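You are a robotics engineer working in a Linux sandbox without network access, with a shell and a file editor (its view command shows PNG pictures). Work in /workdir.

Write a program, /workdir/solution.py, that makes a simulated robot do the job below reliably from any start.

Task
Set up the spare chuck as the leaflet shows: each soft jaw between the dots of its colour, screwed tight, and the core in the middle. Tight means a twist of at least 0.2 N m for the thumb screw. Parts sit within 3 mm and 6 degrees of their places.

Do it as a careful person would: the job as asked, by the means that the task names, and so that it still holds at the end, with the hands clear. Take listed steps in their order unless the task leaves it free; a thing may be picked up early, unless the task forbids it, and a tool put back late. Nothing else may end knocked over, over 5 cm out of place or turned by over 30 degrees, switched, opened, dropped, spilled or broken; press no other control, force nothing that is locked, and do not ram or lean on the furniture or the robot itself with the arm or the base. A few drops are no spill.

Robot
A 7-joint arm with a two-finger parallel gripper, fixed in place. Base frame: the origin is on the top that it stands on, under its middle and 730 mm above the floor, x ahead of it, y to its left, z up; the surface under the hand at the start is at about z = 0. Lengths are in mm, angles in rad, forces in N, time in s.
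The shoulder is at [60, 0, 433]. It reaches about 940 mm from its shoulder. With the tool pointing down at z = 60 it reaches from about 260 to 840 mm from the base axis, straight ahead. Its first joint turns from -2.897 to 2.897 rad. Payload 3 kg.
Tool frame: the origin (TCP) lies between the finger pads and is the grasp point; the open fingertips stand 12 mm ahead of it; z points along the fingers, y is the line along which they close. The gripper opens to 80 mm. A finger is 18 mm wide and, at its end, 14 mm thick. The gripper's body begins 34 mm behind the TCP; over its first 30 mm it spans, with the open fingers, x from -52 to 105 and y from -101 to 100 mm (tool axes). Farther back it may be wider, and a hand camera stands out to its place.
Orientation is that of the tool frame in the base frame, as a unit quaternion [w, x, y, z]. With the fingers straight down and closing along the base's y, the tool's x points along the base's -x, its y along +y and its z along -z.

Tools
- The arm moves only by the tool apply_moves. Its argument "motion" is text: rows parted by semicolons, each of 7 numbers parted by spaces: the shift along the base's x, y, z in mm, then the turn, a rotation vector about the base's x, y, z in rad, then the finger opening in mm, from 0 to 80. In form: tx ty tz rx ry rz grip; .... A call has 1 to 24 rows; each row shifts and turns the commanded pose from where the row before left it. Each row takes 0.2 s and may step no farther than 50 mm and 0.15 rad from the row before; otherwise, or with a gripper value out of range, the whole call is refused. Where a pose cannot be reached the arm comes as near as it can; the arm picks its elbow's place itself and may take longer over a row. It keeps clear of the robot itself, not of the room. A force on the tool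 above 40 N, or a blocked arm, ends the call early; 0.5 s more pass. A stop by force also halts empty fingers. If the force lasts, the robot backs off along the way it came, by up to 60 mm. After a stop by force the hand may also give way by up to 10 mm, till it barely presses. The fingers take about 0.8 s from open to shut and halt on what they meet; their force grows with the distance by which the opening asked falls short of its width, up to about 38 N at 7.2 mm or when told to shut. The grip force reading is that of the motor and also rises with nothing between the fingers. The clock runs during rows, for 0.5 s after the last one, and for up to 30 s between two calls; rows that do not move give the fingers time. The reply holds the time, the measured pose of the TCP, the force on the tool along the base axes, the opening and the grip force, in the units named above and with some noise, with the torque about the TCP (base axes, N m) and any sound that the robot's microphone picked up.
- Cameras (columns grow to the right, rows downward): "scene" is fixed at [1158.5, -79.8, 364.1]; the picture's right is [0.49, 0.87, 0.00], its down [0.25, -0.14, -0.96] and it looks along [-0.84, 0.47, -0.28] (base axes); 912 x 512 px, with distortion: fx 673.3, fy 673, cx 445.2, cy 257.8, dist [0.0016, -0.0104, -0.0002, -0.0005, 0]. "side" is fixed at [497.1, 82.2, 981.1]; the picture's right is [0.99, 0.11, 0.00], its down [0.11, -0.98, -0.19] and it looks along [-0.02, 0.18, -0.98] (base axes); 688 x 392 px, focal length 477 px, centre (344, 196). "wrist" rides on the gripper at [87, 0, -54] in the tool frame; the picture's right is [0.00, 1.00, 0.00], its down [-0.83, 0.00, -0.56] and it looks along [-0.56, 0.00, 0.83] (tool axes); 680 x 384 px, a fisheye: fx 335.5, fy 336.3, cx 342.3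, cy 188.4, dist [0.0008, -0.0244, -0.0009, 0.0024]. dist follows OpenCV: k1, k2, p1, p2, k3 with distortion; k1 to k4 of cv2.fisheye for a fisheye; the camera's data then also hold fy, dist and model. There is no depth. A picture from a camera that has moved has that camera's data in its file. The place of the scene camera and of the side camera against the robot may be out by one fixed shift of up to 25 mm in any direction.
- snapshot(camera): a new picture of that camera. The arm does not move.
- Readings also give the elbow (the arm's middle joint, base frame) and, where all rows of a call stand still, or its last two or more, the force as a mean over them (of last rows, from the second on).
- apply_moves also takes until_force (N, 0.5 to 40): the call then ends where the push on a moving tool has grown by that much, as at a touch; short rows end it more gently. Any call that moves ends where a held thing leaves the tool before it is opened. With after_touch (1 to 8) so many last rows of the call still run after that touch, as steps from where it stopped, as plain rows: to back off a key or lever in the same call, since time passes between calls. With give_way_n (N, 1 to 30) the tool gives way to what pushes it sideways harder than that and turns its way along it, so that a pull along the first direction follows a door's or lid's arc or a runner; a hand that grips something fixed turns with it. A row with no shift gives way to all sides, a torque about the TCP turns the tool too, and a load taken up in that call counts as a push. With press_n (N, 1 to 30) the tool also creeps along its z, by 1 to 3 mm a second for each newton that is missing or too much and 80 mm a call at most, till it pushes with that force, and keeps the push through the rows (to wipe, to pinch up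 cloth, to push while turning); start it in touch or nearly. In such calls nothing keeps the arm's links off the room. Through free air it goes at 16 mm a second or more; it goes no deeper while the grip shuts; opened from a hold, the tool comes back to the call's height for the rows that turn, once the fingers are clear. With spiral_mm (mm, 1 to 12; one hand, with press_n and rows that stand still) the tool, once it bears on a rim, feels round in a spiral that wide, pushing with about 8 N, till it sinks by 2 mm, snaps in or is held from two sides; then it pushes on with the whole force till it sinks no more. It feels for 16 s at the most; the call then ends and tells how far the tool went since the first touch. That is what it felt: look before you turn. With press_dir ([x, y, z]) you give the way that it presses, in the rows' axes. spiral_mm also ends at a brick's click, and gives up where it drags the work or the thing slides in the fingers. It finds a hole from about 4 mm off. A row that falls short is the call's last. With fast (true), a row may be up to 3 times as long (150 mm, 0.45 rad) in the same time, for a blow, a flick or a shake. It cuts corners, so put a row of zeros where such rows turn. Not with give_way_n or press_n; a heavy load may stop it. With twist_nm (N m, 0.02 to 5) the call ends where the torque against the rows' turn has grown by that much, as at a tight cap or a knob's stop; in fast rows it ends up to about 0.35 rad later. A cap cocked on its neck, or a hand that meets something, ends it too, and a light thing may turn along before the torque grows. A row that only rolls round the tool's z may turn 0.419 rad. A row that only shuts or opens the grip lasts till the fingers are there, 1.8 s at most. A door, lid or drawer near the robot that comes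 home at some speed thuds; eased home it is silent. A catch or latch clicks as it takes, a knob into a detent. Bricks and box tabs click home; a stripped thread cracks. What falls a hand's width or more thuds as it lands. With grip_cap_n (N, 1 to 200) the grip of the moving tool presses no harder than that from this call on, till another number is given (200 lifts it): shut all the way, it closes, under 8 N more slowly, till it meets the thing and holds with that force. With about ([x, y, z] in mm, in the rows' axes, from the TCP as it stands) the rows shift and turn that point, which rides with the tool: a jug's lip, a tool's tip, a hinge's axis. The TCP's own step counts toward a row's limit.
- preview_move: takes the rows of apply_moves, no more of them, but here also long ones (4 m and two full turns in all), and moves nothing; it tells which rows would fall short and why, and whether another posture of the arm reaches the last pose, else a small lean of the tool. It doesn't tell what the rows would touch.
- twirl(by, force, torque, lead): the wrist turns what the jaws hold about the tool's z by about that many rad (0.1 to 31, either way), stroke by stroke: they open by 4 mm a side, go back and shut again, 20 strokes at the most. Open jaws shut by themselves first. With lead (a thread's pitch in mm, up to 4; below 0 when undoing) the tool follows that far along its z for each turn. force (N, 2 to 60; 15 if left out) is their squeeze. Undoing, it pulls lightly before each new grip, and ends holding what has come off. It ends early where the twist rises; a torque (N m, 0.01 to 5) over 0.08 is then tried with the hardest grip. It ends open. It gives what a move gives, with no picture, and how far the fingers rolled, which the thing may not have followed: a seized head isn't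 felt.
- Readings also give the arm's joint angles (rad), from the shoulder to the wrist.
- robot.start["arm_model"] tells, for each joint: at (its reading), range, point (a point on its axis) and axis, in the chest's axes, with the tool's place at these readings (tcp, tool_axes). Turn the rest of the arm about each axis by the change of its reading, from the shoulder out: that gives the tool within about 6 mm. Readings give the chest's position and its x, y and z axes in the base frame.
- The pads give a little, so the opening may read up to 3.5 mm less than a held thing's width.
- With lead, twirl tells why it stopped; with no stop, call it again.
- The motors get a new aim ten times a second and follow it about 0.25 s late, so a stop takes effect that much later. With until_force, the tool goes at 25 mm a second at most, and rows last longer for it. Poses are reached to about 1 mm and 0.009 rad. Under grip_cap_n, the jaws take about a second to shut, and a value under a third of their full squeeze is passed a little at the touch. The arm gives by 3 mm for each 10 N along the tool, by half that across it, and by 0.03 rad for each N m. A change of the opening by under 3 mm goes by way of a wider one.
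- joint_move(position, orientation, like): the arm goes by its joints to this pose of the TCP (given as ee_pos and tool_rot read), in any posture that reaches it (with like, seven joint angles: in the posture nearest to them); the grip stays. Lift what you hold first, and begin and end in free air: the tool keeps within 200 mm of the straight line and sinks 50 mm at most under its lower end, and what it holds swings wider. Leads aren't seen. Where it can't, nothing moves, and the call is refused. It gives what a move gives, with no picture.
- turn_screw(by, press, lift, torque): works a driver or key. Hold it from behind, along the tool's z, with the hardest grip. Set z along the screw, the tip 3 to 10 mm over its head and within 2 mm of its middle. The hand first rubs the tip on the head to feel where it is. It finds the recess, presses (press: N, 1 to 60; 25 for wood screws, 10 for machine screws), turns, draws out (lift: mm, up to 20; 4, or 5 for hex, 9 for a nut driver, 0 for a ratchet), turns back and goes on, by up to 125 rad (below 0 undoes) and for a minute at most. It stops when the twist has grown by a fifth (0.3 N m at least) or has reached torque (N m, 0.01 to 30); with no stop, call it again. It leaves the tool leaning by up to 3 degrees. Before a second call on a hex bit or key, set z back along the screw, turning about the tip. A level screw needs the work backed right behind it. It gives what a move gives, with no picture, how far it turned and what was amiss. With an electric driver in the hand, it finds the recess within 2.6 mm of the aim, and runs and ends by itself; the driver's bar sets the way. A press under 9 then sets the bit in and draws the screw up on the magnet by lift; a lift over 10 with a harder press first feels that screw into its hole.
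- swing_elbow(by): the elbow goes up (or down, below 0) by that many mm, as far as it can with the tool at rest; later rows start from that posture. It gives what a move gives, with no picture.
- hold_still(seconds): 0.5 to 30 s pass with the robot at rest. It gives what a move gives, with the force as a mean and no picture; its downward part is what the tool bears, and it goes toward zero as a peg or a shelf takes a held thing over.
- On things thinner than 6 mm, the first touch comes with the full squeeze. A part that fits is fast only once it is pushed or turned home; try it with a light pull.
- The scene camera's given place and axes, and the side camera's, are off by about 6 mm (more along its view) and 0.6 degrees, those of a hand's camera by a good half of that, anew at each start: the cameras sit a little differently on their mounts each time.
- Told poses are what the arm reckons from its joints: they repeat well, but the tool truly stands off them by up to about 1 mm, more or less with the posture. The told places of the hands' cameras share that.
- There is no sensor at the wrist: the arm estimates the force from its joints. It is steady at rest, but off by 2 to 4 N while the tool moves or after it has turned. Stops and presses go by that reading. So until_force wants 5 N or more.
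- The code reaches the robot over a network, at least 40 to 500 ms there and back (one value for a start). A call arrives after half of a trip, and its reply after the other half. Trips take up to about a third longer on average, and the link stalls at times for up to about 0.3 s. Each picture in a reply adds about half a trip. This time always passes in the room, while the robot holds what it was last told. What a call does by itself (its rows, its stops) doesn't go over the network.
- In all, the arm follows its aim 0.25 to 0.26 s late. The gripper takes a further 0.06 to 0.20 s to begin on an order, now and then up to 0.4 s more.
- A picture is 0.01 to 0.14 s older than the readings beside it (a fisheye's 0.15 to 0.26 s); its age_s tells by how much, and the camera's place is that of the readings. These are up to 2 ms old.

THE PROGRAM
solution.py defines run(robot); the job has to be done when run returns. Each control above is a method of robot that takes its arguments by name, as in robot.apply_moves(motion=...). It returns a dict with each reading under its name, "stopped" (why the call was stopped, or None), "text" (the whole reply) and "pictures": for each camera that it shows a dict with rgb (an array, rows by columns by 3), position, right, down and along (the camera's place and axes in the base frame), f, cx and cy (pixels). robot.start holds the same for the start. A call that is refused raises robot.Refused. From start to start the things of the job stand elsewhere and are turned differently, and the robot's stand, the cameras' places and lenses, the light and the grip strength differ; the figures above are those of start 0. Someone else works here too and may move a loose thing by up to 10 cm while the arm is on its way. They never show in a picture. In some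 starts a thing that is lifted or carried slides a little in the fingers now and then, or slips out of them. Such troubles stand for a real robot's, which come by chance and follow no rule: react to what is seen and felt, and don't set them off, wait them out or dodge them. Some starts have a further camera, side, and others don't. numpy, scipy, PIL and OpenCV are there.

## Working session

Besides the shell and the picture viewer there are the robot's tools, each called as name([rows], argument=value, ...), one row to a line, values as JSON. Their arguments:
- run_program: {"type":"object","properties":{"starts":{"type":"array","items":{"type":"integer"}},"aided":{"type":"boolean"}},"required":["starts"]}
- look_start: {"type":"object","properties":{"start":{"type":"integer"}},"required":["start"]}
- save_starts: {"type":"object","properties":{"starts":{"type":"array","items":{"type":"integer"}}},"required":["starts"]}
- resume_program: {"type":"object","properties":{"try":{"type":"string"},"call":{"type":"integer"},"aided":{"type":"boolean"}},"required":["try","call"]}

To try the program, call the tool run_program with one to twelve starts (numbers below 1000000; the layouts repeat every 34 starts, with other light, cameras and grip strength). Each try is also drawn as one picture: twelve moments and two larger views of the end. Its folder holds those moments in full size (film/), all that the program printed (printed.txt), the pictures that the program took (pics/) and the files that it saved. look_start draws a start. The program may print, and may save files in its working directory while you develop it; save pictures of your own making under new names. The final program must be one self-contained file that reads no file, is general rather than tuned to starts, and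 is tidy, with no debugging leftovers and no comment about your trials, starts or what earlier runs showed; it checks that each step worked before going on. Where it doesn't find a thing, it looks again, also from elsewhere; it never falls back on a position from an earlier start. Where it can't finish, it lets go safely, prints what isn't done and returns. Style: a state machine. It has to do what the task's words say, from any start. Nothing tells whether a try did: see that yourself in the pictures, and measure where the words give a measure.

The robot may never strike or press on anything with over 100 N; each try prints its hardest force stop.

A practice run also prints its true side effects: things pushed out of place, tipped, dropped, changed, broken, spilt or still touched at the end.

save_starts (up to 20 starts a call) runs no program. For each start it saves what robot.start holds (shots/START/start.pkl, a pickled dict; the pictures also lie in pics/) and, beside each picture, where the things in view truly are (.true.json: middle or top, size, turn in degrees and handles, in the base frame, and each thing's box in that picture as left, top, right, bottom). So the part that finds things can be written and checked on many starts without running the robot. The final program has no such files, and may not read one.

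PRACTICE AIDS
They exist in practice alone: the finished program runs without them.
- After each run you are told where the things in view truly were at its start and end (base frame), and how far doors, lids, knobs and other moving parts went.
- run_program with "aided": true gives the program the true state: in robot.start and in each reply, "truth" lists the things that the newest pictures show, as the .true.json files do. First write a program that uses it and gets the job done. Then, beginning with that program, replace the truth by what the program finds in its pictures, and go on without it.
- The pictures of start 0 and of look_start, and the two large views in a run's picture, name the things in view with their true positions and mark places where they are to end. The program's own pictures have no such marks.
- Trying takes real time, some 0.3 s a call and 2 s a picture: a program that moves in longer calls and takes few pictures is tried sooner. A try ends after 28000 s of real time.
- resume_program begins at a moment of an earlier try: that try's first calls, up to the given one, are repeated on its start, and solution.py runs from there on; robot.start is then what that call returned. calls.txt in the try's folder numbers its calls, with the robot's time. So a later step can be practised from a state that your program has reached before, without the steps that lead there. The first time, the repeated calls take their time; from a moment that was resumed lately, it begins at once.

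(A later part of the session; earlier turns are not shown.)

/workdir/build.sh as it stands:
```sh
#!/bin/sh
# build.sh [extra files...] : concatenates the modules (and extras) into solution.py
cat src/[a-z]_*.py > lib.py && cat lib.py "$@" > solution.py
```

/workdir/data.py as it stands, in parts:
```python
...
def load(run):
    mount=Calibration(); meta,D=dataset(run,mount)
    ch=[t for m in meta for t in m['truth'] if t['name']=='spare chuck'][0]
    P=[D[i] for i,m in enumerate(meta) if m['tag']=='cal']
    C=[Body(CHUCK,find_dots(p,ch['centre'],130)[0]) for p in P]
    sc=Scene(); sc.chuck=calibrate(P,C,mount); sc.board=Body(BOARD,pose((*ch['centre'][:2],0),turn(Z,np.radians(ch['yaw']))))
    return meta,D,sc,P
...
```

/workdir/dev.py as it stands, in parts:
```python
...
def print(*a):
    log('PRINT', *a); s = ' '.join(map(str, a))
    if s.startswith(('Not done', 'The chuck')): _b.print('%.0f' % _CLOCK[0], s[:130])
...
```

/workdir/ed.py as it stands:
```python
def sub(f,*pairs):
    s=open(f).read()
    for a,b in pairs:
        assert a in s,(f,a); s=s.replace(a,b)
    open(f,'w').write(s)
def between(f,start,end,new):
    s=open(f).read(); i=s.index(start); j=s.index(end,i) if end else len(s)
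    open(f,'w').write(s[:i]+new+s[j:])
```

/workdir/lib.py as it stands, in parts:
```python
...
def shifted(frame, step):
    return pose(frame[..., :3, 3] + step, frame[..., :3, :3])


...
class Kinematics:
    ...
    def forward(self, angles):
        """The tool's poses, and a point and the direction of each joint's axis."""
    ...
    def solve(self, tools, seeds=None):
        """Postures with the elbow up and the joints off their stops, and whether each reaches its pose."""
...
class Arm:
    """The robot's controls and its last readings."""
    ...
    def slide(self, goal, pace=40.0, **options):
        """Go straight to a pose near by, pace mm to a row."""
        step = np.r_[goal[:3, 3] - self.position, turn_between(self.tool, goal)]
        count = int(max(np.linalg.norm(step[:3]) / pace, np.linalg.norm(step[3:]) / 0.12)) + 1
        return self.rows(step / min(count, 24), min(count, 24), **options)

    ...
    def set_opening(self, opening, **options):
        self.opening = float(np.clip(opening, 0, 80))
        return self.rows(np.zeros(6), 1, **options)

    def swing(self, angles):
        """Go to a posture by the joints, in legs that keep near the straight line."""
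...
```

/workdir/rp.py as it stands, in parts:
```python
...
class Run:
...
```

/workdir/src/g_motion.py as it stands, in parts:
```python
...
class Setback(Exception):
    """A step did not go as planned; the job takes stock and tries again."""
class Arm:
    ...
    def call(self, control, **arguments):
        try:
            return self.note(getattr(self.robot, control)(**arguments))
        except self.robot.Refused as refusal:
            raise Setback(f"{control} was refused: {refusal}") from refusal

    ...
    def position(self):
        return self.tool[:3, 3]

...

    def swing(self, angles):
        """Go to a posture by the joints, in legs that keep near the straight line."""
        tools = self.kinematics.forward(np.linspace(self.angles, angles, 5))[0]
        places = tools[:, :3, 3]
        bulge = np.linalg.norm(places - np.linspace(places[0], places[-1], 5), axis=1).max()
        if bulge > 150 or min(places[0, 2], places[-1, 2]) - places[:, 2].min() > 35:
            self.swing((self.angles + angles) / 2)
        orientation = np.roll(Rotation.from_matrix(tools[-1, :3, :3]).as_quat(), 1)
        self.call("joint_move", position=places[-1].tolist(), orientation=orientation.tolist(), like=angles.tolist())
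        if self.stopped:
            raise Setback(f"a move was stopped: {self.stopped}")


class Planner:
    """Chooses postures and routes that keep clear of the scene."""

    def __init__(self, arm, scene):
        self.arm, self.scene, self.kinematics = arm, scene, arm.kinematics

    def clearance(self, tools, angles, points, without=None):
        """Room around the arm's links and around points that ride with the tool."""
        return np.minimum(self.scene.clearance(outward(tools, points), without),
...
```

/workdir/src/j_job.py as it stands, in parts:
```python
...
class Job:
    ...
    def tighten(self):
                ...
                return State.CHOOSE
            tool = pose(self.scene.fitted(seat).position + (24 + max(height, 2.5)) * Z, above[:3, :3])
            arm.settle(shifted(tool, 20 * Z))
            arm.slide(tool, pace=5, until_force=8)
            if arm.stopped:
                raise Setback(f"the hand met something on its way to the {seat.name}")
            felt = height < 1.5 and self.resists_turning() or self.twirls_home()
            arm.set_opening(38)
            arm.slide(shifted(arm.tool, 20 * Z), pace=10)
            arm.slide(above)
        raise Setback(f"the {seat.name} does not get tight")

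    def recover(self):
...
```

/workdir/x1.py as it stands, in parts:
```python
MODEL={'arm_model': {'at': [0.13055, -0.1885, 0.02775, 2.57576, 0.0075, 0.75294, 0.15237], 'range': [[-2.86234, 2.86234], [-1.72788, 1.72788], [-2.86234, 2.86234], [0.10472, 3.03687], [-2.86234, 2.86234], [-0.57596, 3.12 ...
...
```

```bash
cd /workdir; cat src/h_transfers.py; cat dev.py; cat rp.py ev.sh ed.py viz.py; ls; ls runs | tail -30
```

```text
# ---------------------------------------------------------------------------------------------
# Planning how a part is taken and where it is put
# ---------------------------------------------------------------------------------------------

PITCHES = np.radians([0, 10, -10, 20, -20, 28, -28, 35, -35, 40, 45, 50, 55, 60])
TWISTS = (0, 0.35, -0.35, 0.62, -0.62)      # closing fingers turn a tenon block by this much
STAND_OFF = 70.0        # the hand comes and leaves along its fingers over this distance
HOVER = 38.0            # a part waits this far above the rim of its seat
RELEASE = 9.0           # the fingers open by this much to let go
LEAST_ROOM = 1.8
LEAST_CONTACT = 20      # mm² between a pad and a part


@dataclass
class Style:
    """A way to take a part, in its own frame."""
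    closing: np.ndarray
    hold: np.ndarray
    pitch: float
    higher: float           # the pads take it that much higher than they could
    price: float
    rise: float = None      # for a part bound for its seat: how far above it the part is let go
    tip: float = 0.0        # for a part that is set down: how far it is tipped over


@dataclass
class Grasp:
    tool: np.ndarray        # where the tool takes the part
    held: np.ndarray        # the part in the tool's frame
    width: float
    opening: float
    price: float


@dataclass
class Goal:
    pose: np.ndarray        # of the part, as it is let go
    drop: float             # how far it comes straight down to get there
    seat: Seat = None       # none if the part is only set down
    rise: float = 0.0       # how far it has yet to sink into its seat
    price: float = 0.0
    place: np.ndarray = None    # where it comes to rest in its seat, in the chuck's frame


@dataclass
class Transfer:
    part: Part
    grasp: Grasp
    lift: float             # straight up, before the hand draws back
    approach: np.ndarray    # the posture in front of the part
    price: float
    goal: Goal = None
    hover: np.ndarray = None    # the posture above the goal


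def tilt_price(tilt):
    return 0.6 * np.abs(tilt) + 1.2 * tilt ** 2


def drawn_back(tool, distance):
    return shifted(tool, -distance * tool[:3, 2])


def grasps_of(part, style, ground_under):
    """The grasps of one style all round a part, in groups that hold it alike."""
    kind, closing = part.kind, style.closing
    floor, hold = part.skin()[:, 2].min(), style.hold - closing * (closing @ style.hold)
    span = np.arange(0, 30, 0.25)
    width = 2 * span[kind.shape.distance(hold + span[:, None] * closing) <= 0].max()
    pad = grid(np.arange(-7.5, 8), [width / 2 - 0.15], np.arange(-6, 10))
    for twist in TWISTS if kind is TENON else [0]:
        opening, grasps = width * (1 + 0.7 * abs(twist)) + 11, []
        for symmetry in kind.symmetries:
            frame = pose(part.position, turn(Z, twist) @ part.pose[:3, :3] @ symmetry)
            across, axis = frame[:3, :3] @ closing, frame[:3, 2]
            down = unit(across * across[2] - Z)
            rotation = np.c_[np.cross(across, down), across, down] @ turn(Y, style.pitch)
            tool = pose(outward(frame, hold[None])[0], rotation)
            if abs(across[2]) > 0.2 or kind is TENON and axis[2] < -0.5:
                continue
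            if style.rise is not None:
                if rotation[:, 2] @ axis > -0.4:
                    continue
                lowest = inward(frame, outward(tool, PAD_CORNERS))[:, 2].min()
                tool = shifted(tool, axis * max(kind.finger_floor - style.rise - lowest, 0))
            tool = shifted(tool, style.higher * Z)
            for points, room in ((fingers(round(opening)).surface(9), 2.5), (HAND_BODY.surface(24), 4)):
                points = outward(tool, points)
                tool = shifted(tool, Z * max((np.maximum(ground_under(points), floor) + room - points[:, 2]).max(), 0))
            contact = np.sum(kind.shape.distance(inward(frame, outward(tool, pad))) < 0)
            contact *= 2.5 if kind.is_round and closing[2] == 0 else 1
            if contact > LEAST_CONTACT:
                price = 2 * ramp(contact, 85, LEAST_CONTACT) + 3 * abs(twist)
                grasps.append(Grasp(tool, np.linalg.inv(tool) @ frame, width, opening, price))
        if grasps:
            yield grasps


class TransferPlanner(Planner):
    def cheapest(self, paths, prices, opening, part, load=None):
        """The price and index of the best path of the tool, and the posture at its second pose; or None.

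        A path begins where the part is taken or let go. A load rides along its last two poses.
        """
        paths, body = np.array(paths), HAND_BODY.surface(24)
        angles, usable = self.kinematics.solve(paths[:, 0])
        slack = self.kinematics.slack(angles)
        indices = np.flatnonzero(usable & (slack > 0.1))
        ends, angles = paths[indices, 0], angles[indices]
        rooms = self.clearance(ends, angles, body), self.scene.clearance(outward(ends, fingers(round(opening)).surface(9)))
        prices = (np.array(prices)[indices] + 4 * np.maximum(0.45 - slack[indices], 0) + tilt_price(tilt_of(ends))
                  + 0.1 * self.effort(self.arm.angles, angles) + ramp(rooms[0], 12, 0) + ramp(rooms[1], 5, 0))
        for best in np.argsort(prices):
            if min(rooms[0][best], rooms[1][best]) > LEAST_ROOM:
                path = paths[indices[best]]
                postures, reached = self.kinematics.solve(path, np.tile(angles[best], (len(path), 1)))
                if (reached.all() and self.kinematics.slack(postures).min() > 0.1
                        and self.room_along(path, postures, opening, part, load) > LEAST_ROOM):
                    return prices[best], indices[best], postures[1]
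        return None

    def room_along(self, path, postures, opening, part, load=None):
        room = self.clearance(path, postures, hand_points(opening, fine=True)).min()
        return room if load is None else min(room, self.scene.clearance(outward(path[-2:], load), part).min())

    def lift_for(self, part):
        """Far enough to draw a part out of a hole that it stands in."""
        foot = part.position * (1, 1, 0) + Z * (part.skin()[:, 2].min() + 6)
        return 42.0 if self.scene.clearance(foot[None], part) < 1 else 4.0

    def pick_path(self, tool, lift):
        lifted = shifted(tool, lift * Z)
        return ([tool] + [drawn_back(tool, distance) for distance in (STAND_OFF, 40, 20, 10)]
                + [lifted, drawn_back(lifted, 20), drawn_back(lifted, 50)])

    def aimed(self, transfer, goals):
        """A transfer with the best of some goals, or None."""
        tools = [goal.pose @ np.linalg.inv(transfer.grasp.held) for goal in goals]
        paths = [[tool] + [shifted(tool, share * goal.drop * Z) for share in (1, 0.5, 0.2)]
                 + [drawn_back(tool, distance) for distance in (15, 40, STAND_OFF)] for tool, goal in zip(tools, goals)]
        put = self.cheapest(paths, [goal.price for goal in goals], transfer.grasp.width + RELEASE, transfer.part)
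        return put and replace(transfer, goal=goals[put[1]], hover=put[2], price=transfer.price + put[0])

    def best_of(self, part, styles, goals_for):
        """The cheapest transfer of a part in one of some styles, or None."""
        best, lift = None, self.lift_for(part)
        for style in sorted(styles, key=lambda style: style.price + tilt_price(style.pitch)):
            if best and style.price + tilt_price(style.pitch) > best.price - 1:
                break
            for grasps in grasps_of(part, style, self.scene.ground_under):
                pick = self.cheapest([self.pick_path(grasp.tool, lift) for grasp in grasps],
                                     [grasp.price for grasp in grasps], grasps[0].opening, part,
                                     outward(grasps[0].held, part.shape.surface(6)))
                if pick:
                    grasp = grasps[pick[1]]
                    transfer = self.aimed(Transfer(part, grasp, lift, pick[2], style.price + pick[0]),
                                          goals_for(style, grasp))
                    best = min(filter(None, (best, transfer)), key=lambda transfer: transfer.price, default=None)
                    break
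        return best

    def seat_goals(self, seats, rise):
        """Goals that let a part go that far above one of some seats."""
        kind = seats[0].kind
        places = [(seat, seat.place @ pose(kind.thread * Z, symmetry))
                  for seat in seats for symmetry in kind.symmetries if symmetry[2, 2] > 0]
        return [Goal(shifted(self.scene.chuck.pose @ place, rise * Z), HOVER + kind.entry - rise, seat, rise,
                     rise / kind.entry, place) for seat, place in places]

    def goals_like(self, goal, kind):
        """Goals that serve as well as a given one."""
        if goal.seat is None:
            return [replace(goal, pose=pose(goal.pose[:3, 3], yaw @ goal.pose[:3, :3])) for yaw in ROUND]
        return [other for share in (0, 0.25, 0.5) for other in self.seat_goals([goal.seat], share * kind.entry)]

    def to_seat(self, part, seats):
        """A transfer of a part into one of some seats, or None."""
        kind = part.kind
        styles = [Style(closing, np.array(hold), pitch, higher, 0.4 * rank + index // 2 + 0.5 * share + higher / 8,
                        rise=share * kind.entry)
                  for (rank, hold), (index, closing), (share, higher), pitch
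                  in product(enumerate(kind.holds), enumerate(kind.closings),
                             ((0, 0), (0.25, 0), (0.5, 0), (0.25, 4), (0.5, 7)), PITCHES)]
        return self.best_of(part, styles, lambda style, grasp: self.seat_goals(seats, style.rise))

    def free_spots(self, part):
        """Places on the board with much room round them, in easy reach."""
        spots = outward(self.scene.board.pose, grid(np.arange(-350, 351, 25), np.arange(-80, 131, 25), [BOARD_TOP]))
        others = [body for body in self.scene.obstacles(part) if body is not self.scene.board]
        room = np.min([solid.distance(inward(self.scene.board.pose, spots)) for solid in BOARD.solids[1:]]
                      + [body.distance(spots + 20 * Z) for body in others], axis=0)
        reach = np.linalg.norm((spots - self.kinematics.shoulder)[:, :2], axis=1)
        merit = np.minimum(room, 110) - 0.3 * np.maximum(np.abs(reach - 480) - 60, 0)
        chosen = []
        for spot in spots[np.argsort(-merit)]:
            if len(chosen) < 3 and all(np.linalg.norm(spot - other) > 90 for other in chosen):
                chosen.append(spot)
        return chosen

    def set_down_goals(self, kind, rotation, spots):
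        """Goals that stand a part on free spots, its top towards the robot if it lies."""
        goals = []
        for (rank, spot), yaw in product(enumerate(spots), ROUND):
            turned = yaw @ rotation
            height = 0.5 - (kind.shape.surface(3) @ turned[2]).min()
            away = turned[:2, 2] @ unit((spot - self.kinematics.shoulder)[:2])
            goals.append(Goal(pose(spot + height * Z, turned), 60.0, price=0.5 * rank + 1 + away))
        return goals

    def to_board(self, part):
        """A transfer to a free spot, or None. A part that stands on its head is laid over there."""
        kind, spots = part.kind, self.free_spots(part)

        def goals_for(style, grasp):
            return self.set_down_goals(kind, grasp.tool[:3, :3] @ turn(Y, -style.tip) @ grasp.held[:3, :3], spots)

        inverted = kind is not TENON and part.pose[2, 2] < -0.5
        holds, tips = ([kind.tail], np.radians([88, 76, 66])) if inverted else (kind.holds, [0])
        styles = [Style(closing, np.array(hold), pitch, higher, 0.4 * rank + 0.3 * index + order + higher / 8, tip=tip)
                  for (rank, hold), (index, closing), (order, tip), higher, pitch
                  in product(enumerate(holds), enumerate(kind.closings + (Z,)), enumerate(tips), (0, 4, 7), PITCHES)]
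        return self.best_of(part, styles, goals_for)

    def put_back(self, transfer):
        """The transfer of a part in the hand to a free spot, lying as it was taken; or None."""
        rotation = (transfer.grasp.tool @ transfer.grasp.held)[:3, :3]
        return self.aimed(transfer, self.set_down_goals(transfer.part.kind, rotation, self.free_spots(transfer.part)))


# ---- development logging (never part of the final file)
import pickle, time as _time, builtins as _b
np.set_printoptions(precision=2, suppress=True, linewidth=220)
_LOG = open('log.txt', 'w'); _META = []; _CLOCK = [0.0]
def log(*a): _b.print('%.0f' % _CLOCK[0], *a, file=_LOG, flush=True)
def print(*a):
    log('PRINT', *a); s = ' '.join(map(str, a))
    if s.startswith(('Not done', 'The chuck')): _b.print('%.0f' % _CLOCK[0], s[:130])
_call = Arm.call
def _logged(self, control, **k):
    o = _call(self, control, **k); _CLOCK[0] = o['time']
    if control != 'hold_still':
        log('   ', control, {a: b for a, b in k.items() if a not in ('motion', 'position', 'orientation', 'like')} or '', self.position, 'F', self.force, 'Tz', self.torque[2], 'w', self.width, o.get('heard') or '', (self.stopped or '')[:110])
    return o
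Arm.call = _logged
def _snap(self):
    self.arm.call('hold_still', seconds=0.5)
    o = self.arm.robot.snapshot(camera='wrist'); d = o['pictures']['wrist']
    _META.append(dict(tag=self._state, tool=self.arm.tool, width=self.arm.width, truth=o.get('truth'), cam={k: v for k, v in d.items() if k != 'rgb'},
        mount=self.calibration.mount, grey=self.calibration.grey, chuck=self.scene.chuck and self.scene.chuck.pose, board=self.scene.board and self.scene.board.pose,
        filled=[s.filled for s in self.scene.seats], loose=[(p.kind.name, p.pose) for p in self.scene.loose], time=_CLOCK[0],
        held=self.held and (self.held.kind.name, self.held.pose), part=self.transfer and (self.transfer.part.kind.name, self.transfer.part.pose),
        seat=self.transfer and self.transfer.goal.seat and self.transfer.goal.seat.name))
    pickle.dump(_META, open('meta.pkl', 'wb')); log('    snap', len(_META) - 1)
    for t in o.get('truth') or []:
        if 'size' in t and self.held is not None and np.linalg.norm(np.array(t['centre']) - self.arm.position) < 45:
            log('    TRUE in hand', t['name'], inward(self.arm.tool, np.array(t['centre'])), 'tilt', t['tilt'])
    return Picture(d, self.calibration, hand_in_view(self.arm.tool, self.arm.width))
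Job.snap = _snap
def _wrap(name, after=None):
    f = getattr(Job, name)
    def g(self, *a, **k):
        if after is None: self._state = name; log('STATE', name)
        before = (self.held and self.held.pose, self.scene.chuck); t0 = _time.process_time()
        r = f(self, *a, **k)
        if after: after(self, r, before, *a)
        elif name == 'choose' and r is State.APPROACH:
            t = self.transfer; log('  plan', t.part.kind.name, t.part.position, 'up %.2f' % t.part.pose[2, 2], 'pitch %.0f' % np.degrees(np.arcsin(t.grasp.tool[2, 0])), 'place %.0f' % np.degrees(tilt_of(t.goal.pose @ np.linalg.inv(t.grasp.held))), t.goal.seat and t.goal.seat.name, 'rise', t.goal.rise, 'open %.0f' % t.grasp.opening, '$%.1f' % t.price, 'cpu %.1f' % (_time.process_time() - t0))
        return r
    setattr(Job, name, g)
for _s in State:
    if _s is not State.DONE: _wrap(_s.name.lower())
_wrap('see_in_hand', lambda j, r, b, *a: log('  in hand', b[0][:3, 3], '->', j.held.position, 'turn', np.degrees(turn_between(b[0], j.held.pose))))
_wrap('see_chuck', lambda j, r, b, *a: log('  chuck', j.scene.chuck.position, 'moved', j.scene.chuck.position - b[1].position, np.degrees(turn_between(b[1].pose, j.scene.chuck.pose))[2].round(2), 'met %.2f' % share_met(j.scene.chuck, j.views(a[0], j.scene.chuck))))
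_wrap('see_seated', lambda j, r, b, *a: log('  seated', a[0].name, a[2:], r and ('q%.2f s%.0f' % (r.quality, r.support), inward(j.scene.fitted(a[0]).pose, r.part.position))))
_wrap('note', lambda j, r, b, *a: a[0] and log('  note', '; '.join('%s %s up%.1f q%.2f' % (s.part.kind.name[:5], s.part.position.round(), s.part.pose[2, 2], s.quality) for s in a[0])))
"""replay helpers for dev runs"""
from viz import *
import os,json
NAMES={k.name:k for k in KINDS}
TRUTH={'depth stop':STOP,'tenon block':TENON,'thumb screw':SCREW,'round mould core':CORE,**{k.name:k for k in JAWS.values()}}
class Run:
    def __init__(s,run):
        s.run=run if '/' in run else sorted(glob.glob(f'runs/{run}'))[-1]
        s.meta=pickle.load(open(f'{s.run}/meta.pkl','rb'))
        f=sorted(glob.glob(f'{s.run}/pics/*_wrist.png'),key=lambda f:int(f.split('/')[-1].split('_')[0])); s.files=f[len(f)-len(s.meta):]
    def pic(s,i):
        m=s.meta[i]; c=Calibration(s.meta[-1]['mount'],s.meta[-1]['grey'])
        return Picture(dict(m['cam'],rgb=np.array(Image.open(s.files[i]).convert('RGB'))),c,hand_in_view(m['tool'],m['width']))
    def scene(s,i):
        m=s.meta[i]; sc=Scene(); sc.chuck=Body(CHUCK,m['chuck']); sc.board=Body(BOARD,m['board'])
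        for q,f in zip(sc.seats,m['filled']): q.filled=f
        sc.loose=[Part(NAMES[n].shape,p,NAMES[n]) for n,p in m['loose']]; return sc
    def job(s,i):
        st=pickle.load(open('shots/0/start.pkl','rb')); st['stopped']=None
        class R: start=st
        j=Job(R()); m=s.meta[i]; j.scene=s.scene(i); j.planner=TransferPlanner(j.arm,j.scene); j.arm.tool=m['tool']; j.arm.width=m['width']
        j.arm.angles=j.arm.kinematics.solve(m['tool'][None])[0][0]
        if m['held']: k=NAMES[m['held'][0]]; j.held=Part(k.shape,m['held'][1],k)
        return j
#!/bin/sh
# ev.sh run [maxlines] : the events of a run, repeats folded
grep -h "PRINT" runs/$1/log.txt | grep -v "in place$\|: tight$" | sed 's/PRINT //' | cut -c1-${W:-110} | awk '{t=$1; $1=""; if(!($0 in n)){o[++k]=$0; f[$0]=t}; n[$0]++} END{for(i=1;i<=k;i++) printf "  %s%s%s\n", f[o[i]], o[i], (n[o[i]]>1?" x" n[o[i]]:"")}' | head -${2:-12}
def sub(f,*pairs):
    s=open(f).read()
    for a,b in pairs:
        assert a in s,(f,a); s=s.replace(a,b)
    open(f,'w').write(s)
def between(f,start,end,new):
    s=open(f).read(); i=s.index(start); j=s.index(end,i) if end else len(s)
    open(f,'w').write(s[:i]+new+s[j:])
from lib import *
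import pickle
np.set_printoptions(precision=2,suppress=True,linewidth=200)
def draw(pic,bodies,obst=[],scale=2,crop=None,gamma=.7):
    im=(255*np.clip(pic.rgb/max(np.percentile(pic.rgb,99),60),0,1)**gamma).astype(np.uint8)
    im=cv2.resize(im,None,fx=scale,fy=scale,interpolation=cv2.INTER_CUBIC)
    for b in bodies:
        px=View(pic,[o for o in obst if o is not b]).outline(b).pixels
        for p in px: cv2.circle(im,tuple(int(v) for v in np.round(((p+.5)*scale-.5)*8)),8,(0,255,0),-1,cv2.LINE_AA,3)
    if crop is not None:
        c,h=crop; c=np.round((c+.5)*scale).astype(int); h=int(h*scale)
        im=cv2.copyMakeBorder(im,h,h,h,h,cv2.BORDER_CONSTANT); c=np.clip(c,0,[im.shape[1]-2*h,im.shape[0]-2*h]); im=im[c[1]:c[1]+2*h,c[0]:c[0]+2*h]
    return np.ascontiguousarray(im)
def save(ims,cols=2,name='pics/m.png',labels=None):
    ims=[i.copy() for i in ims]
    for i,l in zip(ims,labels or []): cv2.putText(i,str(l),(2,12),0,.42,(255,255,0),1,cv2.LINE_AA)
    while len(ims)%cols: ims.append(np.zeros_like(ims[0]))
    cv2.imwrite(name,np.vstack([np.hstack(ims[i:i+cols]) for i in range(0,len(ims),cols)])[...,::-1])
import glob
from PIL import Image
def dataset(run,mount):
    meta=pickle.load(open(f'{run}/meta.pkl','rb')); files=[f for f in sorted(glob.glob(f'{run}/pics/*_wrist.png'),key=lambda f:int(f.split('/')[-1].split('_')[0]))][1:]
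    assert len(files)==len(meta),(len(files),len(meta))
    class L:
        def __len__(s): return len(meta)
        def __getitem__(s,i):
            m=meta[i]; p=Picture(dict(m['cam'],rgb=np.array(Image.open(files[i]).convert('RGB'))),mount,hand_in_view(m['tool'],m['width'])); p.meta=m; return p
    return meta,L()
def yaw(f): return np.degrees(np.arctan2(f[1,0],f[0,0]))
build.sh
cal0.npy
chk.py
collect.py
data.py
dev.py
ed.py
ev.sh
exlib.py
geo.py
lib.py
meas.py
mont.py
pics
pr.sh
prof.py
rp.py
runs
shots
solution.py
src
start0
t1.py
t10.py
t11.py
t12.py
t13.py
t14.py
t2.py
t3.py
t4.py
t5.py
t6.py
t7.py
t8.py
t9.py
tab.py
ten_a.pkl
ten_b.pkl
tools_truth.py
viz.py
x1.py
010_start0
010_start15
011_start1
011_start11
011_start13
011_start19
011_start2
011_start20
011_start22
011_start26
011_start29
011_start33
011_start4
011_start9
012_start10
013_start10
014_start10
015_start0
015_start1
015_start13
015_start15
015_start16
015_start20
015_start22
015_start26
015_start29
015_start33
015_start4
015_start9
016_start9
```

```bash
cd /workdir; for r in 1 13 22; do echo == $r; W=130 ./ev.sh 015_start$r 14; done; grep -n "twirl" -A4 runs/015_start13/log.txt | cut -c1-200 | tail -42
```

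```text
== 1
  194 the tenon block has slid in the fingers
  208 insert: the tenon block at red does not go in x2
  905 choose: no way to take the thumb screw as it was seen
  905 search: no thumb screw is to be found
  927 Not done: thumb screw at yellow, core
== 13
  278 pick: the fingers are 0 mm apart, not on the red soft jaw
  910 choose: no way to take the thumb screw as it was seen
  910 search: no thumb screw is to be found
  942 Not done: thumb screw at red, core
== 22
  145 pick: lifting was stopped: stopped in row 5: the held thing left the tool; the commanded pose is now the measured one
  394 insert: the thumb screw at blue does not go in x2
  603 choose: no way to take the thumb screw as it was seen x2
  603 search: no thumb screw is to be found
  628 Not done: thumb screw at red, thumb screw at yellow, core
367:550     twirl {'by': 18, 'force': 15, 'torque': 0.32, 'lead': 1.25} [417.3 259.2 106.1] F [-6.6 -1.6  1.8] Tz -0.12 w 38.9  
368-551     apply_moves  [417.3 259.2 106.1] F [-6.7 -1.6  1.8] Tz -0.1 w 38.9  
369-552     apply_moves  [416.7 259.3 127.1] F [-5.7 -1.4  0.4] Tz -0.12 w 38.9  
370-557     apply_moves  [417.2 259.5 166.7] F [ 0.   0.2 -2.2] Tz -0.11 w 38.9  
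371-559     snap 46
--
380:626     twirl {'by': 18, 'force': 15, 'torque': 0.32, 'lead': 1.25} [417.1 259.3 101.2] F [-4.9 -0.4  1.9] Tz -0.11 w 38.6  
381-628     apply_moves  [417.1 259.3 101.2] F [-5.2 -0.3  2.2] Tz -0.11 w 38.6  
382-629     apply_moves  [417.4 259.1 121. ] F [-6.2  0.   1.8] Tz -0.19 w 38.6  
383-634     apply_moves  [418.  259.4 169.8] F [ 1.4  0.2 -2.1] Tz -0.06 w 38.6  
384-635     snap 47
--
395:671     twirl {'by': 18, 'force': 15, 'torque': 0.32, 'lead': 1.25} [417.5 259.2 104.4] F [-3.  -1.1  1.3] Tz -0.09 w 38.2  the twist at the wrist rose to the torque asked for
396-672     apply_moves  [417.5 259.2 104.4] F [-3.3 -1.1  1.1] Tz -0.11 w 38.2  
397-673     apply_moves  [417.2 259.1 124.3] F [-3.1 -1.8 -1.3] Tz -0.06 w 38.2  
398-676     apply_moves  [417.3 259.1 168.7] F [ 0.1 -1.1 -1.7] Tz 0.0 w 38.2  
399-677     snap 48
--
458:790     twirl {'by': 18, 'force': 15, 'torque': 0.32, 'lead': 1.25} [522.9 258.9 106.1] F [-4.8  0.1  2. ] Tz -0.04 w 38.9  
459-791     apply_moves  [522.9 258.9 106.1] F [-4.6  0.4  2.2] Tz -0.03 w 38.9  
460-792     apply_moves  [522.5 259.  126.1] F [-4.8 -0.4 -0.1] Tz -0.15 w 38.9  
461-797     apply_moves  [522.9 258.7 168.6] F [ 1.   1.7 -1.5] Tz -0.01 w 38.9  
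462-798     snap 53
--
471:867     twirl {'by': 18, 'force': 15, 'torque': 0.32, 'lead': 1.25} [522.7 258.8 100.1] F [-5.6 -1.   3.1] Tz -0.25 w 38.9  
472-868     apply_moves  [522.7 258.9 100.1] F [-5.7 -0.2  3. ] Tz -0.27 w 38.9  
473-870     apply_moves  [522.1 258.9 120. ] F [-5.8 -0.1  0.7] Tz -0.33 w 38.9  
474-874     apply_moves  [523.  258.8 168.2] F [-1.1  0.7  0. ] Tz -0.07 w 38.9  
475-876     snap 54
--
486:901     twirl {'by': 18, 'force': 15, 'torque': 0.32, 'lead': 1.25} [522.6 259.2 102.7] F [-7.4 -2.8  3.5] Tz -0.22 w 39.3  the twist at the wrist rose to the torque asked for
487-903     apply_moves  [522.5 259.2 102.7] F [-7.5 -3.   3.6] Tz -0.18 w 38.0  
488-904     apply_moves  [522.1 259.6 122.7] F [-6.8 -1.9  2.7] Tz -0.13 w 38.0  
489-909     apply_moves  [522.9 258.5 144.5] F [-11.1  -2.6   3.7] Tz -0.27 w 38.0  
490-910     snap 55
```

```bash
cd /workdir; cat x1.py | cut -c1-200 | head -40; python -c "
import pickle;s=pickle.load(open('shots/0/start.pkl','rb'));print(s['arm_model']);print(s.keys())"; tail -12 runs/015_start13/calls.txt | cut -c1-250; ls runs/015_start13
```

```text
MODEL={'arm_model': {'at': [0.13055, -0.1885, 0.02775, 2.57576, 0.0075, 0.75294, 0.15237], 'range': [[-2.86234, 2.86234], [-1.72788, 1.72788], [-2.86234, 2.86234], [0.10472, 3.03687], [-2.86234, 2.862
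np.set_printoptions(precision=2, suppress=True, linewidth=200)
def run(robot):
    robot.start.update(MODEL); a=Arm(robot); K=a.kinematics; q0=a.angles.copy(); print(q0,a.position)
    goal=np.array([0.3,0.71,0.03,1.82,0.62,1.33,-2.67])
    def jm(q,like=True):
        t=K.forward(q[None])[0][0]; k=dict(like=q.tolist()) if like else {}
        try: robot.joint_move; o=a.call('joint_move',position=t[:3,3].tolist(),orientation=np.roll(Rotation.from_matrix(t[:3,:3]).as_quat(),1).tolist(),**k); print('ok',q,a.angles); return True
        except Setback as s: print('no',q,str(s)[-60:]); return False
    print(K.forward(np.linspace(q0,goal,9))[0][:,:3,3].round())
    jm(goal) or jm((q0+goal)/2) and jm(goal) or [jm(q) for q in np.linspace(a.angles,goal,7)[1:]]
{'at': [0.11851, -0.05899, 0.04189, 2.60054, 0.00436, 0.60074, 0.15691], 'range': [[-2.86234, 2.86234], [-1.72788, 1.72788], [-2.86234, 2.86234], [0.10472, 3.03687], [-2.86234, 2.86234], [-0.57596, 3.12414], [-3.64774, 2.07694]], 'point': [[60.0, 0.0, 0.0], [60.0, 0.0, 0.0], [41.5, -2.2, 315.5], [122.8, 11.0, 320.3], [404.2, 55.8, 50.0], [404.2, 55.8, 50.0], [491.0, 69.5, -57.0]], 'axis': [[0.0, 0.0, 1.0], [-0.1182, 0.993, 0.0], [-0.0586, -0.007, 0.9983], [-0.1596, 0.9872, -0.0025], [0.5578, 0.0881, -0.8253], [-0.156, 0.9878, 0.0], [-0.0007, -0.0001, -1.0]], 'slides': [False, False, False, False, False, False, False], 'tcp': [491.0, 69.5, -157.0], 'tool_axes': [[-1.0, 0.0002, 0.0007], [0.0002, 1.0, -0.0001], [-0.0007, -0.0001, -1.0]]}
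dict_keys(['stopped', 'text', 'time', 'ee_pos', 'tool_rot', 'force', 'torque', 'width', 'grasp_force', 'joint angles', 'elbow', 'chest position', 'chest axes', 'pictures', 'arm_model'])
350 879.1 s apply_moves
351 880.2 s apply_moves
352 882.1 s apply_moves
353 901.2 s twirl
354 902.8 s apply_moves
355 904.3 s apply_moves
356 908.6 s apply_moves
357 910.0 s hold_still
358 910.3 s snapshot
359 938.3 s apply_moves
360 940.2 s apply_moves
361 941.7 s apply_moves
calls.txt
film
film.png
log.txt
meta.pkl
pics
printed.txt
solution.py
```

```bash
cd /workdir; head -2 x1.py > x2.py; python - <<'E'
import pickle,re
s=open('/workdir/x2.py').read()
s+='''
np.set_printoptions(precision=2, suppress=True, linewidth=200)
def run(robot):
    robot.start.update(MODEL); a=Arm(robot); K=a.kinematics
    def show(t): print(t,a.angles,a.position,a.force,'roll %.2f'%np.arctan2(a.tool[1,0],a.tool[0,0]),a.stopped)
    show('start'); a.opening=38
    a.set_opening(38); a.slide(shifted(a.tool,20*Z),pace=10); show('up20')
    a.slide(shifted(a.tool,45*Z),pace=20); show('up65')
    q=K.solve(a.tool[None])[0][0]; print('solve',q)
    q2=K.solve(a.tool[None],a.angles[None])[0][0]; print('solve near',q2)
    a.swing(q); show('swung')
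'''
open('/workdir/x2.py','w').write(s)
E
./build.sh x2.py; sed -n 330,354p runs/015_start13/calls.txt | tr '\n' ';'; grep -n "STATE tighten" -A14 runs/015_start13/log.txt | tail -16 | cut -c1-160; python -c "
from rp import *
r=Run('015_start13')
for i in range(50,56): t=r.meta[i]['tool']; print(i,t[:3,3],np.arctan2(t[1,0],t[0,0]).round(2), t[2,2])"
```

```text
330 719.4 s hold_still;331 719.8 s snapshot;332 721.4 s apply_moves;333 722.6 s apply_moves;334 724.2 s apply_moves;335 789.6 s twirl;336 790.7 s apply_moves;337 792.2 s apply_moves;338 797.0 s apply_moves;339 798.3 s hold_still;340 798.7 s snapshot;341 800.5 s apply_moves;342 802.3 s apply_moves;343 867.1 s twirl;344 868.2 s apply_moves;345 869.6 s apply_moves;346 874.5 s apply_moves;347 875.9 s hold_still;348 876.3 s snapshot;349 878.1 s apply_moves;350 879.1 s apply_moves;351 880.2 s apply_moves;352 882.1 s apply_moves;353 901.2 s twirl;354 902.8 s apply_moves;--
445:715 STATE tighten
446-717     apply_moves  [520.9 261.2 180. ] F [ 2.6  2.1 -0.7] Tz 0.11 w 38.2  
447-718     joint_move  [522.8 259.  168.7] F [2.8 2.3 0.1] Tz 0.17 w 38.2  
448-719     snap 52
449-719   chuck [469.29 289.83   0.  ] moved [-0.48 -0.15  0.  ] 0.03 met 0.62
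450-719   seated thumb screw at blue (np.float64(0.0),) None
451-719   seated thumb screw at blue (np.float64(2.25),) ('q0.45 s10', array([ 0.99, -0.11,  2.06]))
452-719   seated thumb screw at blue (np.float64(4.5),) ('q0.72 s49', array([-0.98,  0.82,  5.15]))
453-719   seated thumb screw at blue (np.float64(6.75),) ('q0.75 s52', array([-0.39,  0.26,  6.92]))
454-719   seated thumb screw at blue (np.float64(9.0),) ('q0.76 s54', array([ 0.65, -0.02,  8.7 ]))
455-721     apply_moves  [522.  259.9 129.2] F [2.8 2.1 0.9] Tz 0.22 w 38.2  
456-723     apply_moves  [522.4 259.3 129.6] F [ 1.8  1.2 -0.3] Tz 0.07 w 38.2  
457-724     apply_moves {'until_force': 8} [522.5 259.2 109.6] F [0.4 0.8 0.5] Tz 0.14 w 38.2  
458-790     twirl {'by': 18, 'force': 15, 'torque': 0.32, 'lead': 1.25} [522.9 258.9 106.1] F [-4.8  0.1  2. ] Tz -0.04 w 38.9  
459-791     apply_moves  [522.9 258.9 106.1] F [-4.6  0.4  2.2] Tz -0.03 w 38.9  
50 [523.2 260.4 173.5] -2.36 -0.9999900046977924
51 [521.  261.2 180. ] -0.79 -1.0
52 [522.6 259.1 168.7] -0.79 -1.0
53 [522.9 258.9 168.3] -0.79 -0.9999899938962767
54 [523.  258.9 168.2] -0.79 -0.9999960018671281
55 [522.8 258.5 144.8] 0.75 -0.9999919940836278
```

resume_program(try="015_start13", call=353)

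```text
start 13: the program ran to its end; ended at 908 s after 4 calls; force stops 0; side effects: none; picture: runs/017_start13/film.png
truly, at the start (base frame, mm): depth stop middle [687.0, 464.0, 28.0], turned -121.0 degrees; tenon block middle [311.0, 141.0, 11.0], turned 92.0 degrees; red soft jaw middle [235.0, 348.0, 20.0], turned 90.0 degrees; tenon block middle [90.0, 256.0, 19.0], turned 69.0 degrees; yellow soft jaw middle [133.0, 330.0, 20.0], turned 58.0 degrees; tenon block middle [199.0, 216.0, 19.0], turned -152.0 degrees; blue soft jaw middle [300.0, 348.0, 20.0], turned 90.0 degrees; round mould core middle [740.0, 370.0, 35.0], turned 0.0 degrees; thumb screw middle [640.0, 250.0, 33.0], turned 0.0 degrees; thumb screw middle [705.0, 250.0, 33.0], turned 0.0 degrees; thumb screw middle [850.0, 226.0, 32.0], turned 89.0 degrees; spare chuck middle [470.0, 290.0, 35.0], turned 0.0 degrees; chuck kit board middle [470.0, 320.0, 21.0], turned 0.0 degrees
truly, at the end (base frame, mm): depth stop middle [470.0, 290.0, 52.0], turned -48.0 degrees; tenon block middle [502.0, 271.0, 63.0], turned 150.0 degrees; red soft jaw middle [471.0, 338.0, 74.0], turned 90.0 degrees; tenon block middle [438.0, 271.0, 63.0], turned 30.0 degrees; yellow soft jaw middle [427.0, 265.0, 74.0], turned -150.0 degrees; tenon block middle [471.0, 326.0, 63.0], turned 90.0 degrees; blue soft jaw middle [512.0, 265.0, 74.0], turned -30.0 degrees; round mould core middle [740.0, 370.0, 35.0], turned 0.0 degrees; thumb screw middle [523.0, 259.0, 77.0], turned 26.0 degrees; thumb screw middle [417.0, 259.0, 77.0], turned 10.0 degrees; thumb screw middle [850.0, 226.0, 32.0], turned 89.0 degrees; spare chuck middle [470.0, 289.0, 35.0], turned 0.0 degrees; chuck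 kit board middle [470.0, 320.0, 21.0], turned 0.0 degrees; chuck leaflet middle [401.0, 594.0, 133.0], turned 0.0 degrees
start [ 0.79  0.61 -0.23  2.22  0.41  0.35  1.18] [522.4 259.1 102.8] [-7.4 -2.8  3.5] roll 2.18 the twist at the wrist rose to the torque asked for
up20 [ 0.81  0.56 -0.26  2.24  0.39  0.38  1.2 ] [522.3 259.4 122.8] [-6.8 -1.9  2.7] roll 2.18 None
up65 [ 0.86  0.45 -0.32  2.27  0.32  0.46  1.24] [522.4 259.1 167.4] [-7.1 -2.8  1.1] roll 2.18 None
solve [0.51 0.42 0.   2.28 0.01 0.44 1.47]
solve near [ 0.52  0.42 -0.01  2.28  0.02  0.44  1.46]
swung [ 0.53  0.42 -0.02  2.28  0.01  0.44  1.47] [522.4 259.2 167.2] [-7.3 -2.3  2.9] roll 2.18 None
```

```bash
cd /workdir; python - <<'E'
from ed import *
between('src/g_motion.py','    def swing(self, angles):','class Planner:','''    def swing(self, angles, halvings=3):
        """Go to a posture by the joints. A leg that strays from the straight line, or is refused, is halved."""
        tools = self.kinematics.forward(np.linspace(self.angles, angles, 5))[0]
        places = tools[:, :3, 3]
        bulge = np.linalg.norm(places - np.linspace(places[0], places[-1], 5), axis=1).max()
        direct = bulge < 150 and min(places[0, 2], places[-1, 2]) - places[:, 2].min() < 35
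        if not (direct and self.jumps(tools[-1], angles)):
            if halvings and np.abs(angles - self.angles).max() > 0.2:
                for posture in ((self.angles + angles) / 2, angles):
                    self.swing(posture, halvings - 1)
            else:
                self.slide(tools[-1])
        if self.stopped:
            raise Setback(f"a move was stopped: {self.stopped}")

    def jumps(self, tool, angles):
        """Ask for one move by the joints; whether it was accepted."""
        orientation = np.roll(Rotation.from_matrix(tool[:3, :3]).as_quat(), 1)
        try:
            self.call("joint_move", position=tool[:3, 3].tolist(), orientation=orientation.tolist(), like=angles.tolist())
        except Setback:
            return False
        return True


''')
sub('src/j_job.py',('''            arm.slide(shifted(arm.tool, 20 * Z), pace=10)
            arm.slide(above)
''','''            arm.slide(shifted(arm.tool, 20 * Z), pace=10)
            arm.slide(shifted(arm.tool, (above[2, 3] - arm.position[2]) * Z))
            arm.swing(choice[2])
'''))
sub('dev.py',("'Tz', self.torque[2], 'w', self.width,","'Tz', self.torque[2], 'w', self.width, self.angles if control in ('joint_move', 'twirl') else '',"))
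E
cat t13.py; cat t14.py; cat t10.py
```

```text
from rp import *
import sys,time
def truths(r,i,name):
    out=[]
    for k in range(max(i-2,0),min(i+3,len(r.meta))):
        if k==i or r.meta[k]['held'] is None: out+=[t for t in r.meta[k]['truth'] or [] if t['name']==name]
    return out
def collect(run,kind,step=1):
    r=Run(run); out=[]
    ids=[i for i,m in enumerate(r.meta) if m['tag'] in('search','survey')]
    pairs=[]
    for i in ids:
        if i+1 in ids and r.meta[i]['tag']=='search':
            a,b=r.meta[i]['cam'],r.meta[i+1]['cam']
            ta=np.array(a['position'])+190*np.array(a['along']); tb=np.array(b['position'])+190*np.array(b['along'])
            if np.linalg.norm(ta-tb)<6: pairs.append((i,ta))
    for i,pt in pairs[::step]:
        sc=r.scene(i); sc.loose=[]
        for s in find_parts([r.pic(i),r.pic(i+1)],[kind],sc,ALL_FLOORS,near=(pt,130),least=.45):
            d=min([np.linalg.norm(s.part.position-t['centre']) for t in truths(r,i,kind.name)]+[99])
            out.append((run,i,s.part.pose,s.quality,d))
    return out
if __name__=='__main__':
    out=[]
    for run in sys.argv[2:]:
        t=time.time(); out+=collect('015_start'+run,TENON); print(run,len(out),time.time()-t,flush=True)
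    pickle.dump(out,open(sys.argv[1],'wb'))
from rp import *
D=pickle.load(open('ten_a.pkl','rb'))+pickle.load(open('ten_b.pkl','rb')); R={}
print('true',np.sort([d[3] for d in D if d[4]<6]).round(2)); print('false',np.sort([d[3] for d in D if d[4]>=6]).round(2))
F=sorted([d for d in D if d[4]>=6],key=lambda d:-d[3]); ims=[];labels=[];seen=[]
for run,i,p,q,d in F:
    if any(np.linalg.norm(p[:3,3]-s)<8 for s in seen) or len(seen)>=20: continue
    seen.append(p[:3,3]); r=R.setdefault(run,Run(run)); part=Part(TENON.shape,p,TENON)
    for k in (i,i+1):
        pic=r.pic(k); ims.append(draw(pic,[part],scale=2,crop=(pic.project(part.position),45))); labels.append(f'{run[9:]} q{q:.2f}' if k==i else str(p[:3,3].round().astype(int)))
save(ims,8,labels=labels)
from rp import *
import time
r=Run('014_start10')
rng=np.random.default_rng(0)
for i,m in enumerate(r.meta):
    if m['held']:
        p=r.pic(i); k=NAMES[m['held'][0]]; tool=m['tool']
        part=Part(k.shape,tool@m['held'][1],k)
        if k is SCREW and i!=75 and i!=37: part.pose=part.pose@pose((0,0,1))
        t=[t for t in m['truth'] if 'size' in t and np.linalg.norm(np.array(t['centre'])-tool[:3,3])<35][0]
        t0=time.time(); f=find_in_hand(part,p,tool); dt=time.time()-t0
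        out=[]
        for slide,piv in ((2,0),(5,0),(1.5,6),(4,-11)):
            q=replace(part,pose=pose(tool[:3,3]+slide*Z,turn(tool[:3,1],np.radians(piv)))@pose(-tool[:3,3])@part.pose)
            g=find_in_hand(q,p,tool); tip=np.array([[0,0,k.shape.surface(4)[:,2].min()]])
            out.append('%.1f/%.1f/%.0f'%(np.linalg.norm((outward(g.pose,tip)-outward(f.pose,tip))[0,:2]),g.position[2]-f.position[2],np.degrees(np.linalg.norm(turn_between(f.pose,g.pose)))))
        print(i,k.name[:6],'moved',(f.position-part.position)@tool[:3,:3],'%.1f'%(np.degrees(turn_between(part.pose,f.pose))@tool[:3,1]),'vs truth',(f.position-t['centre'])@tool[:3,:3],'tilt %.1f/%d'%(np.degrees(np.arccos(f.pose[2,2])),t['tilt']),'met %.2f'%share_met(f,[View(p,of_hand=True)]),'%.1fs'%dt,out)
```

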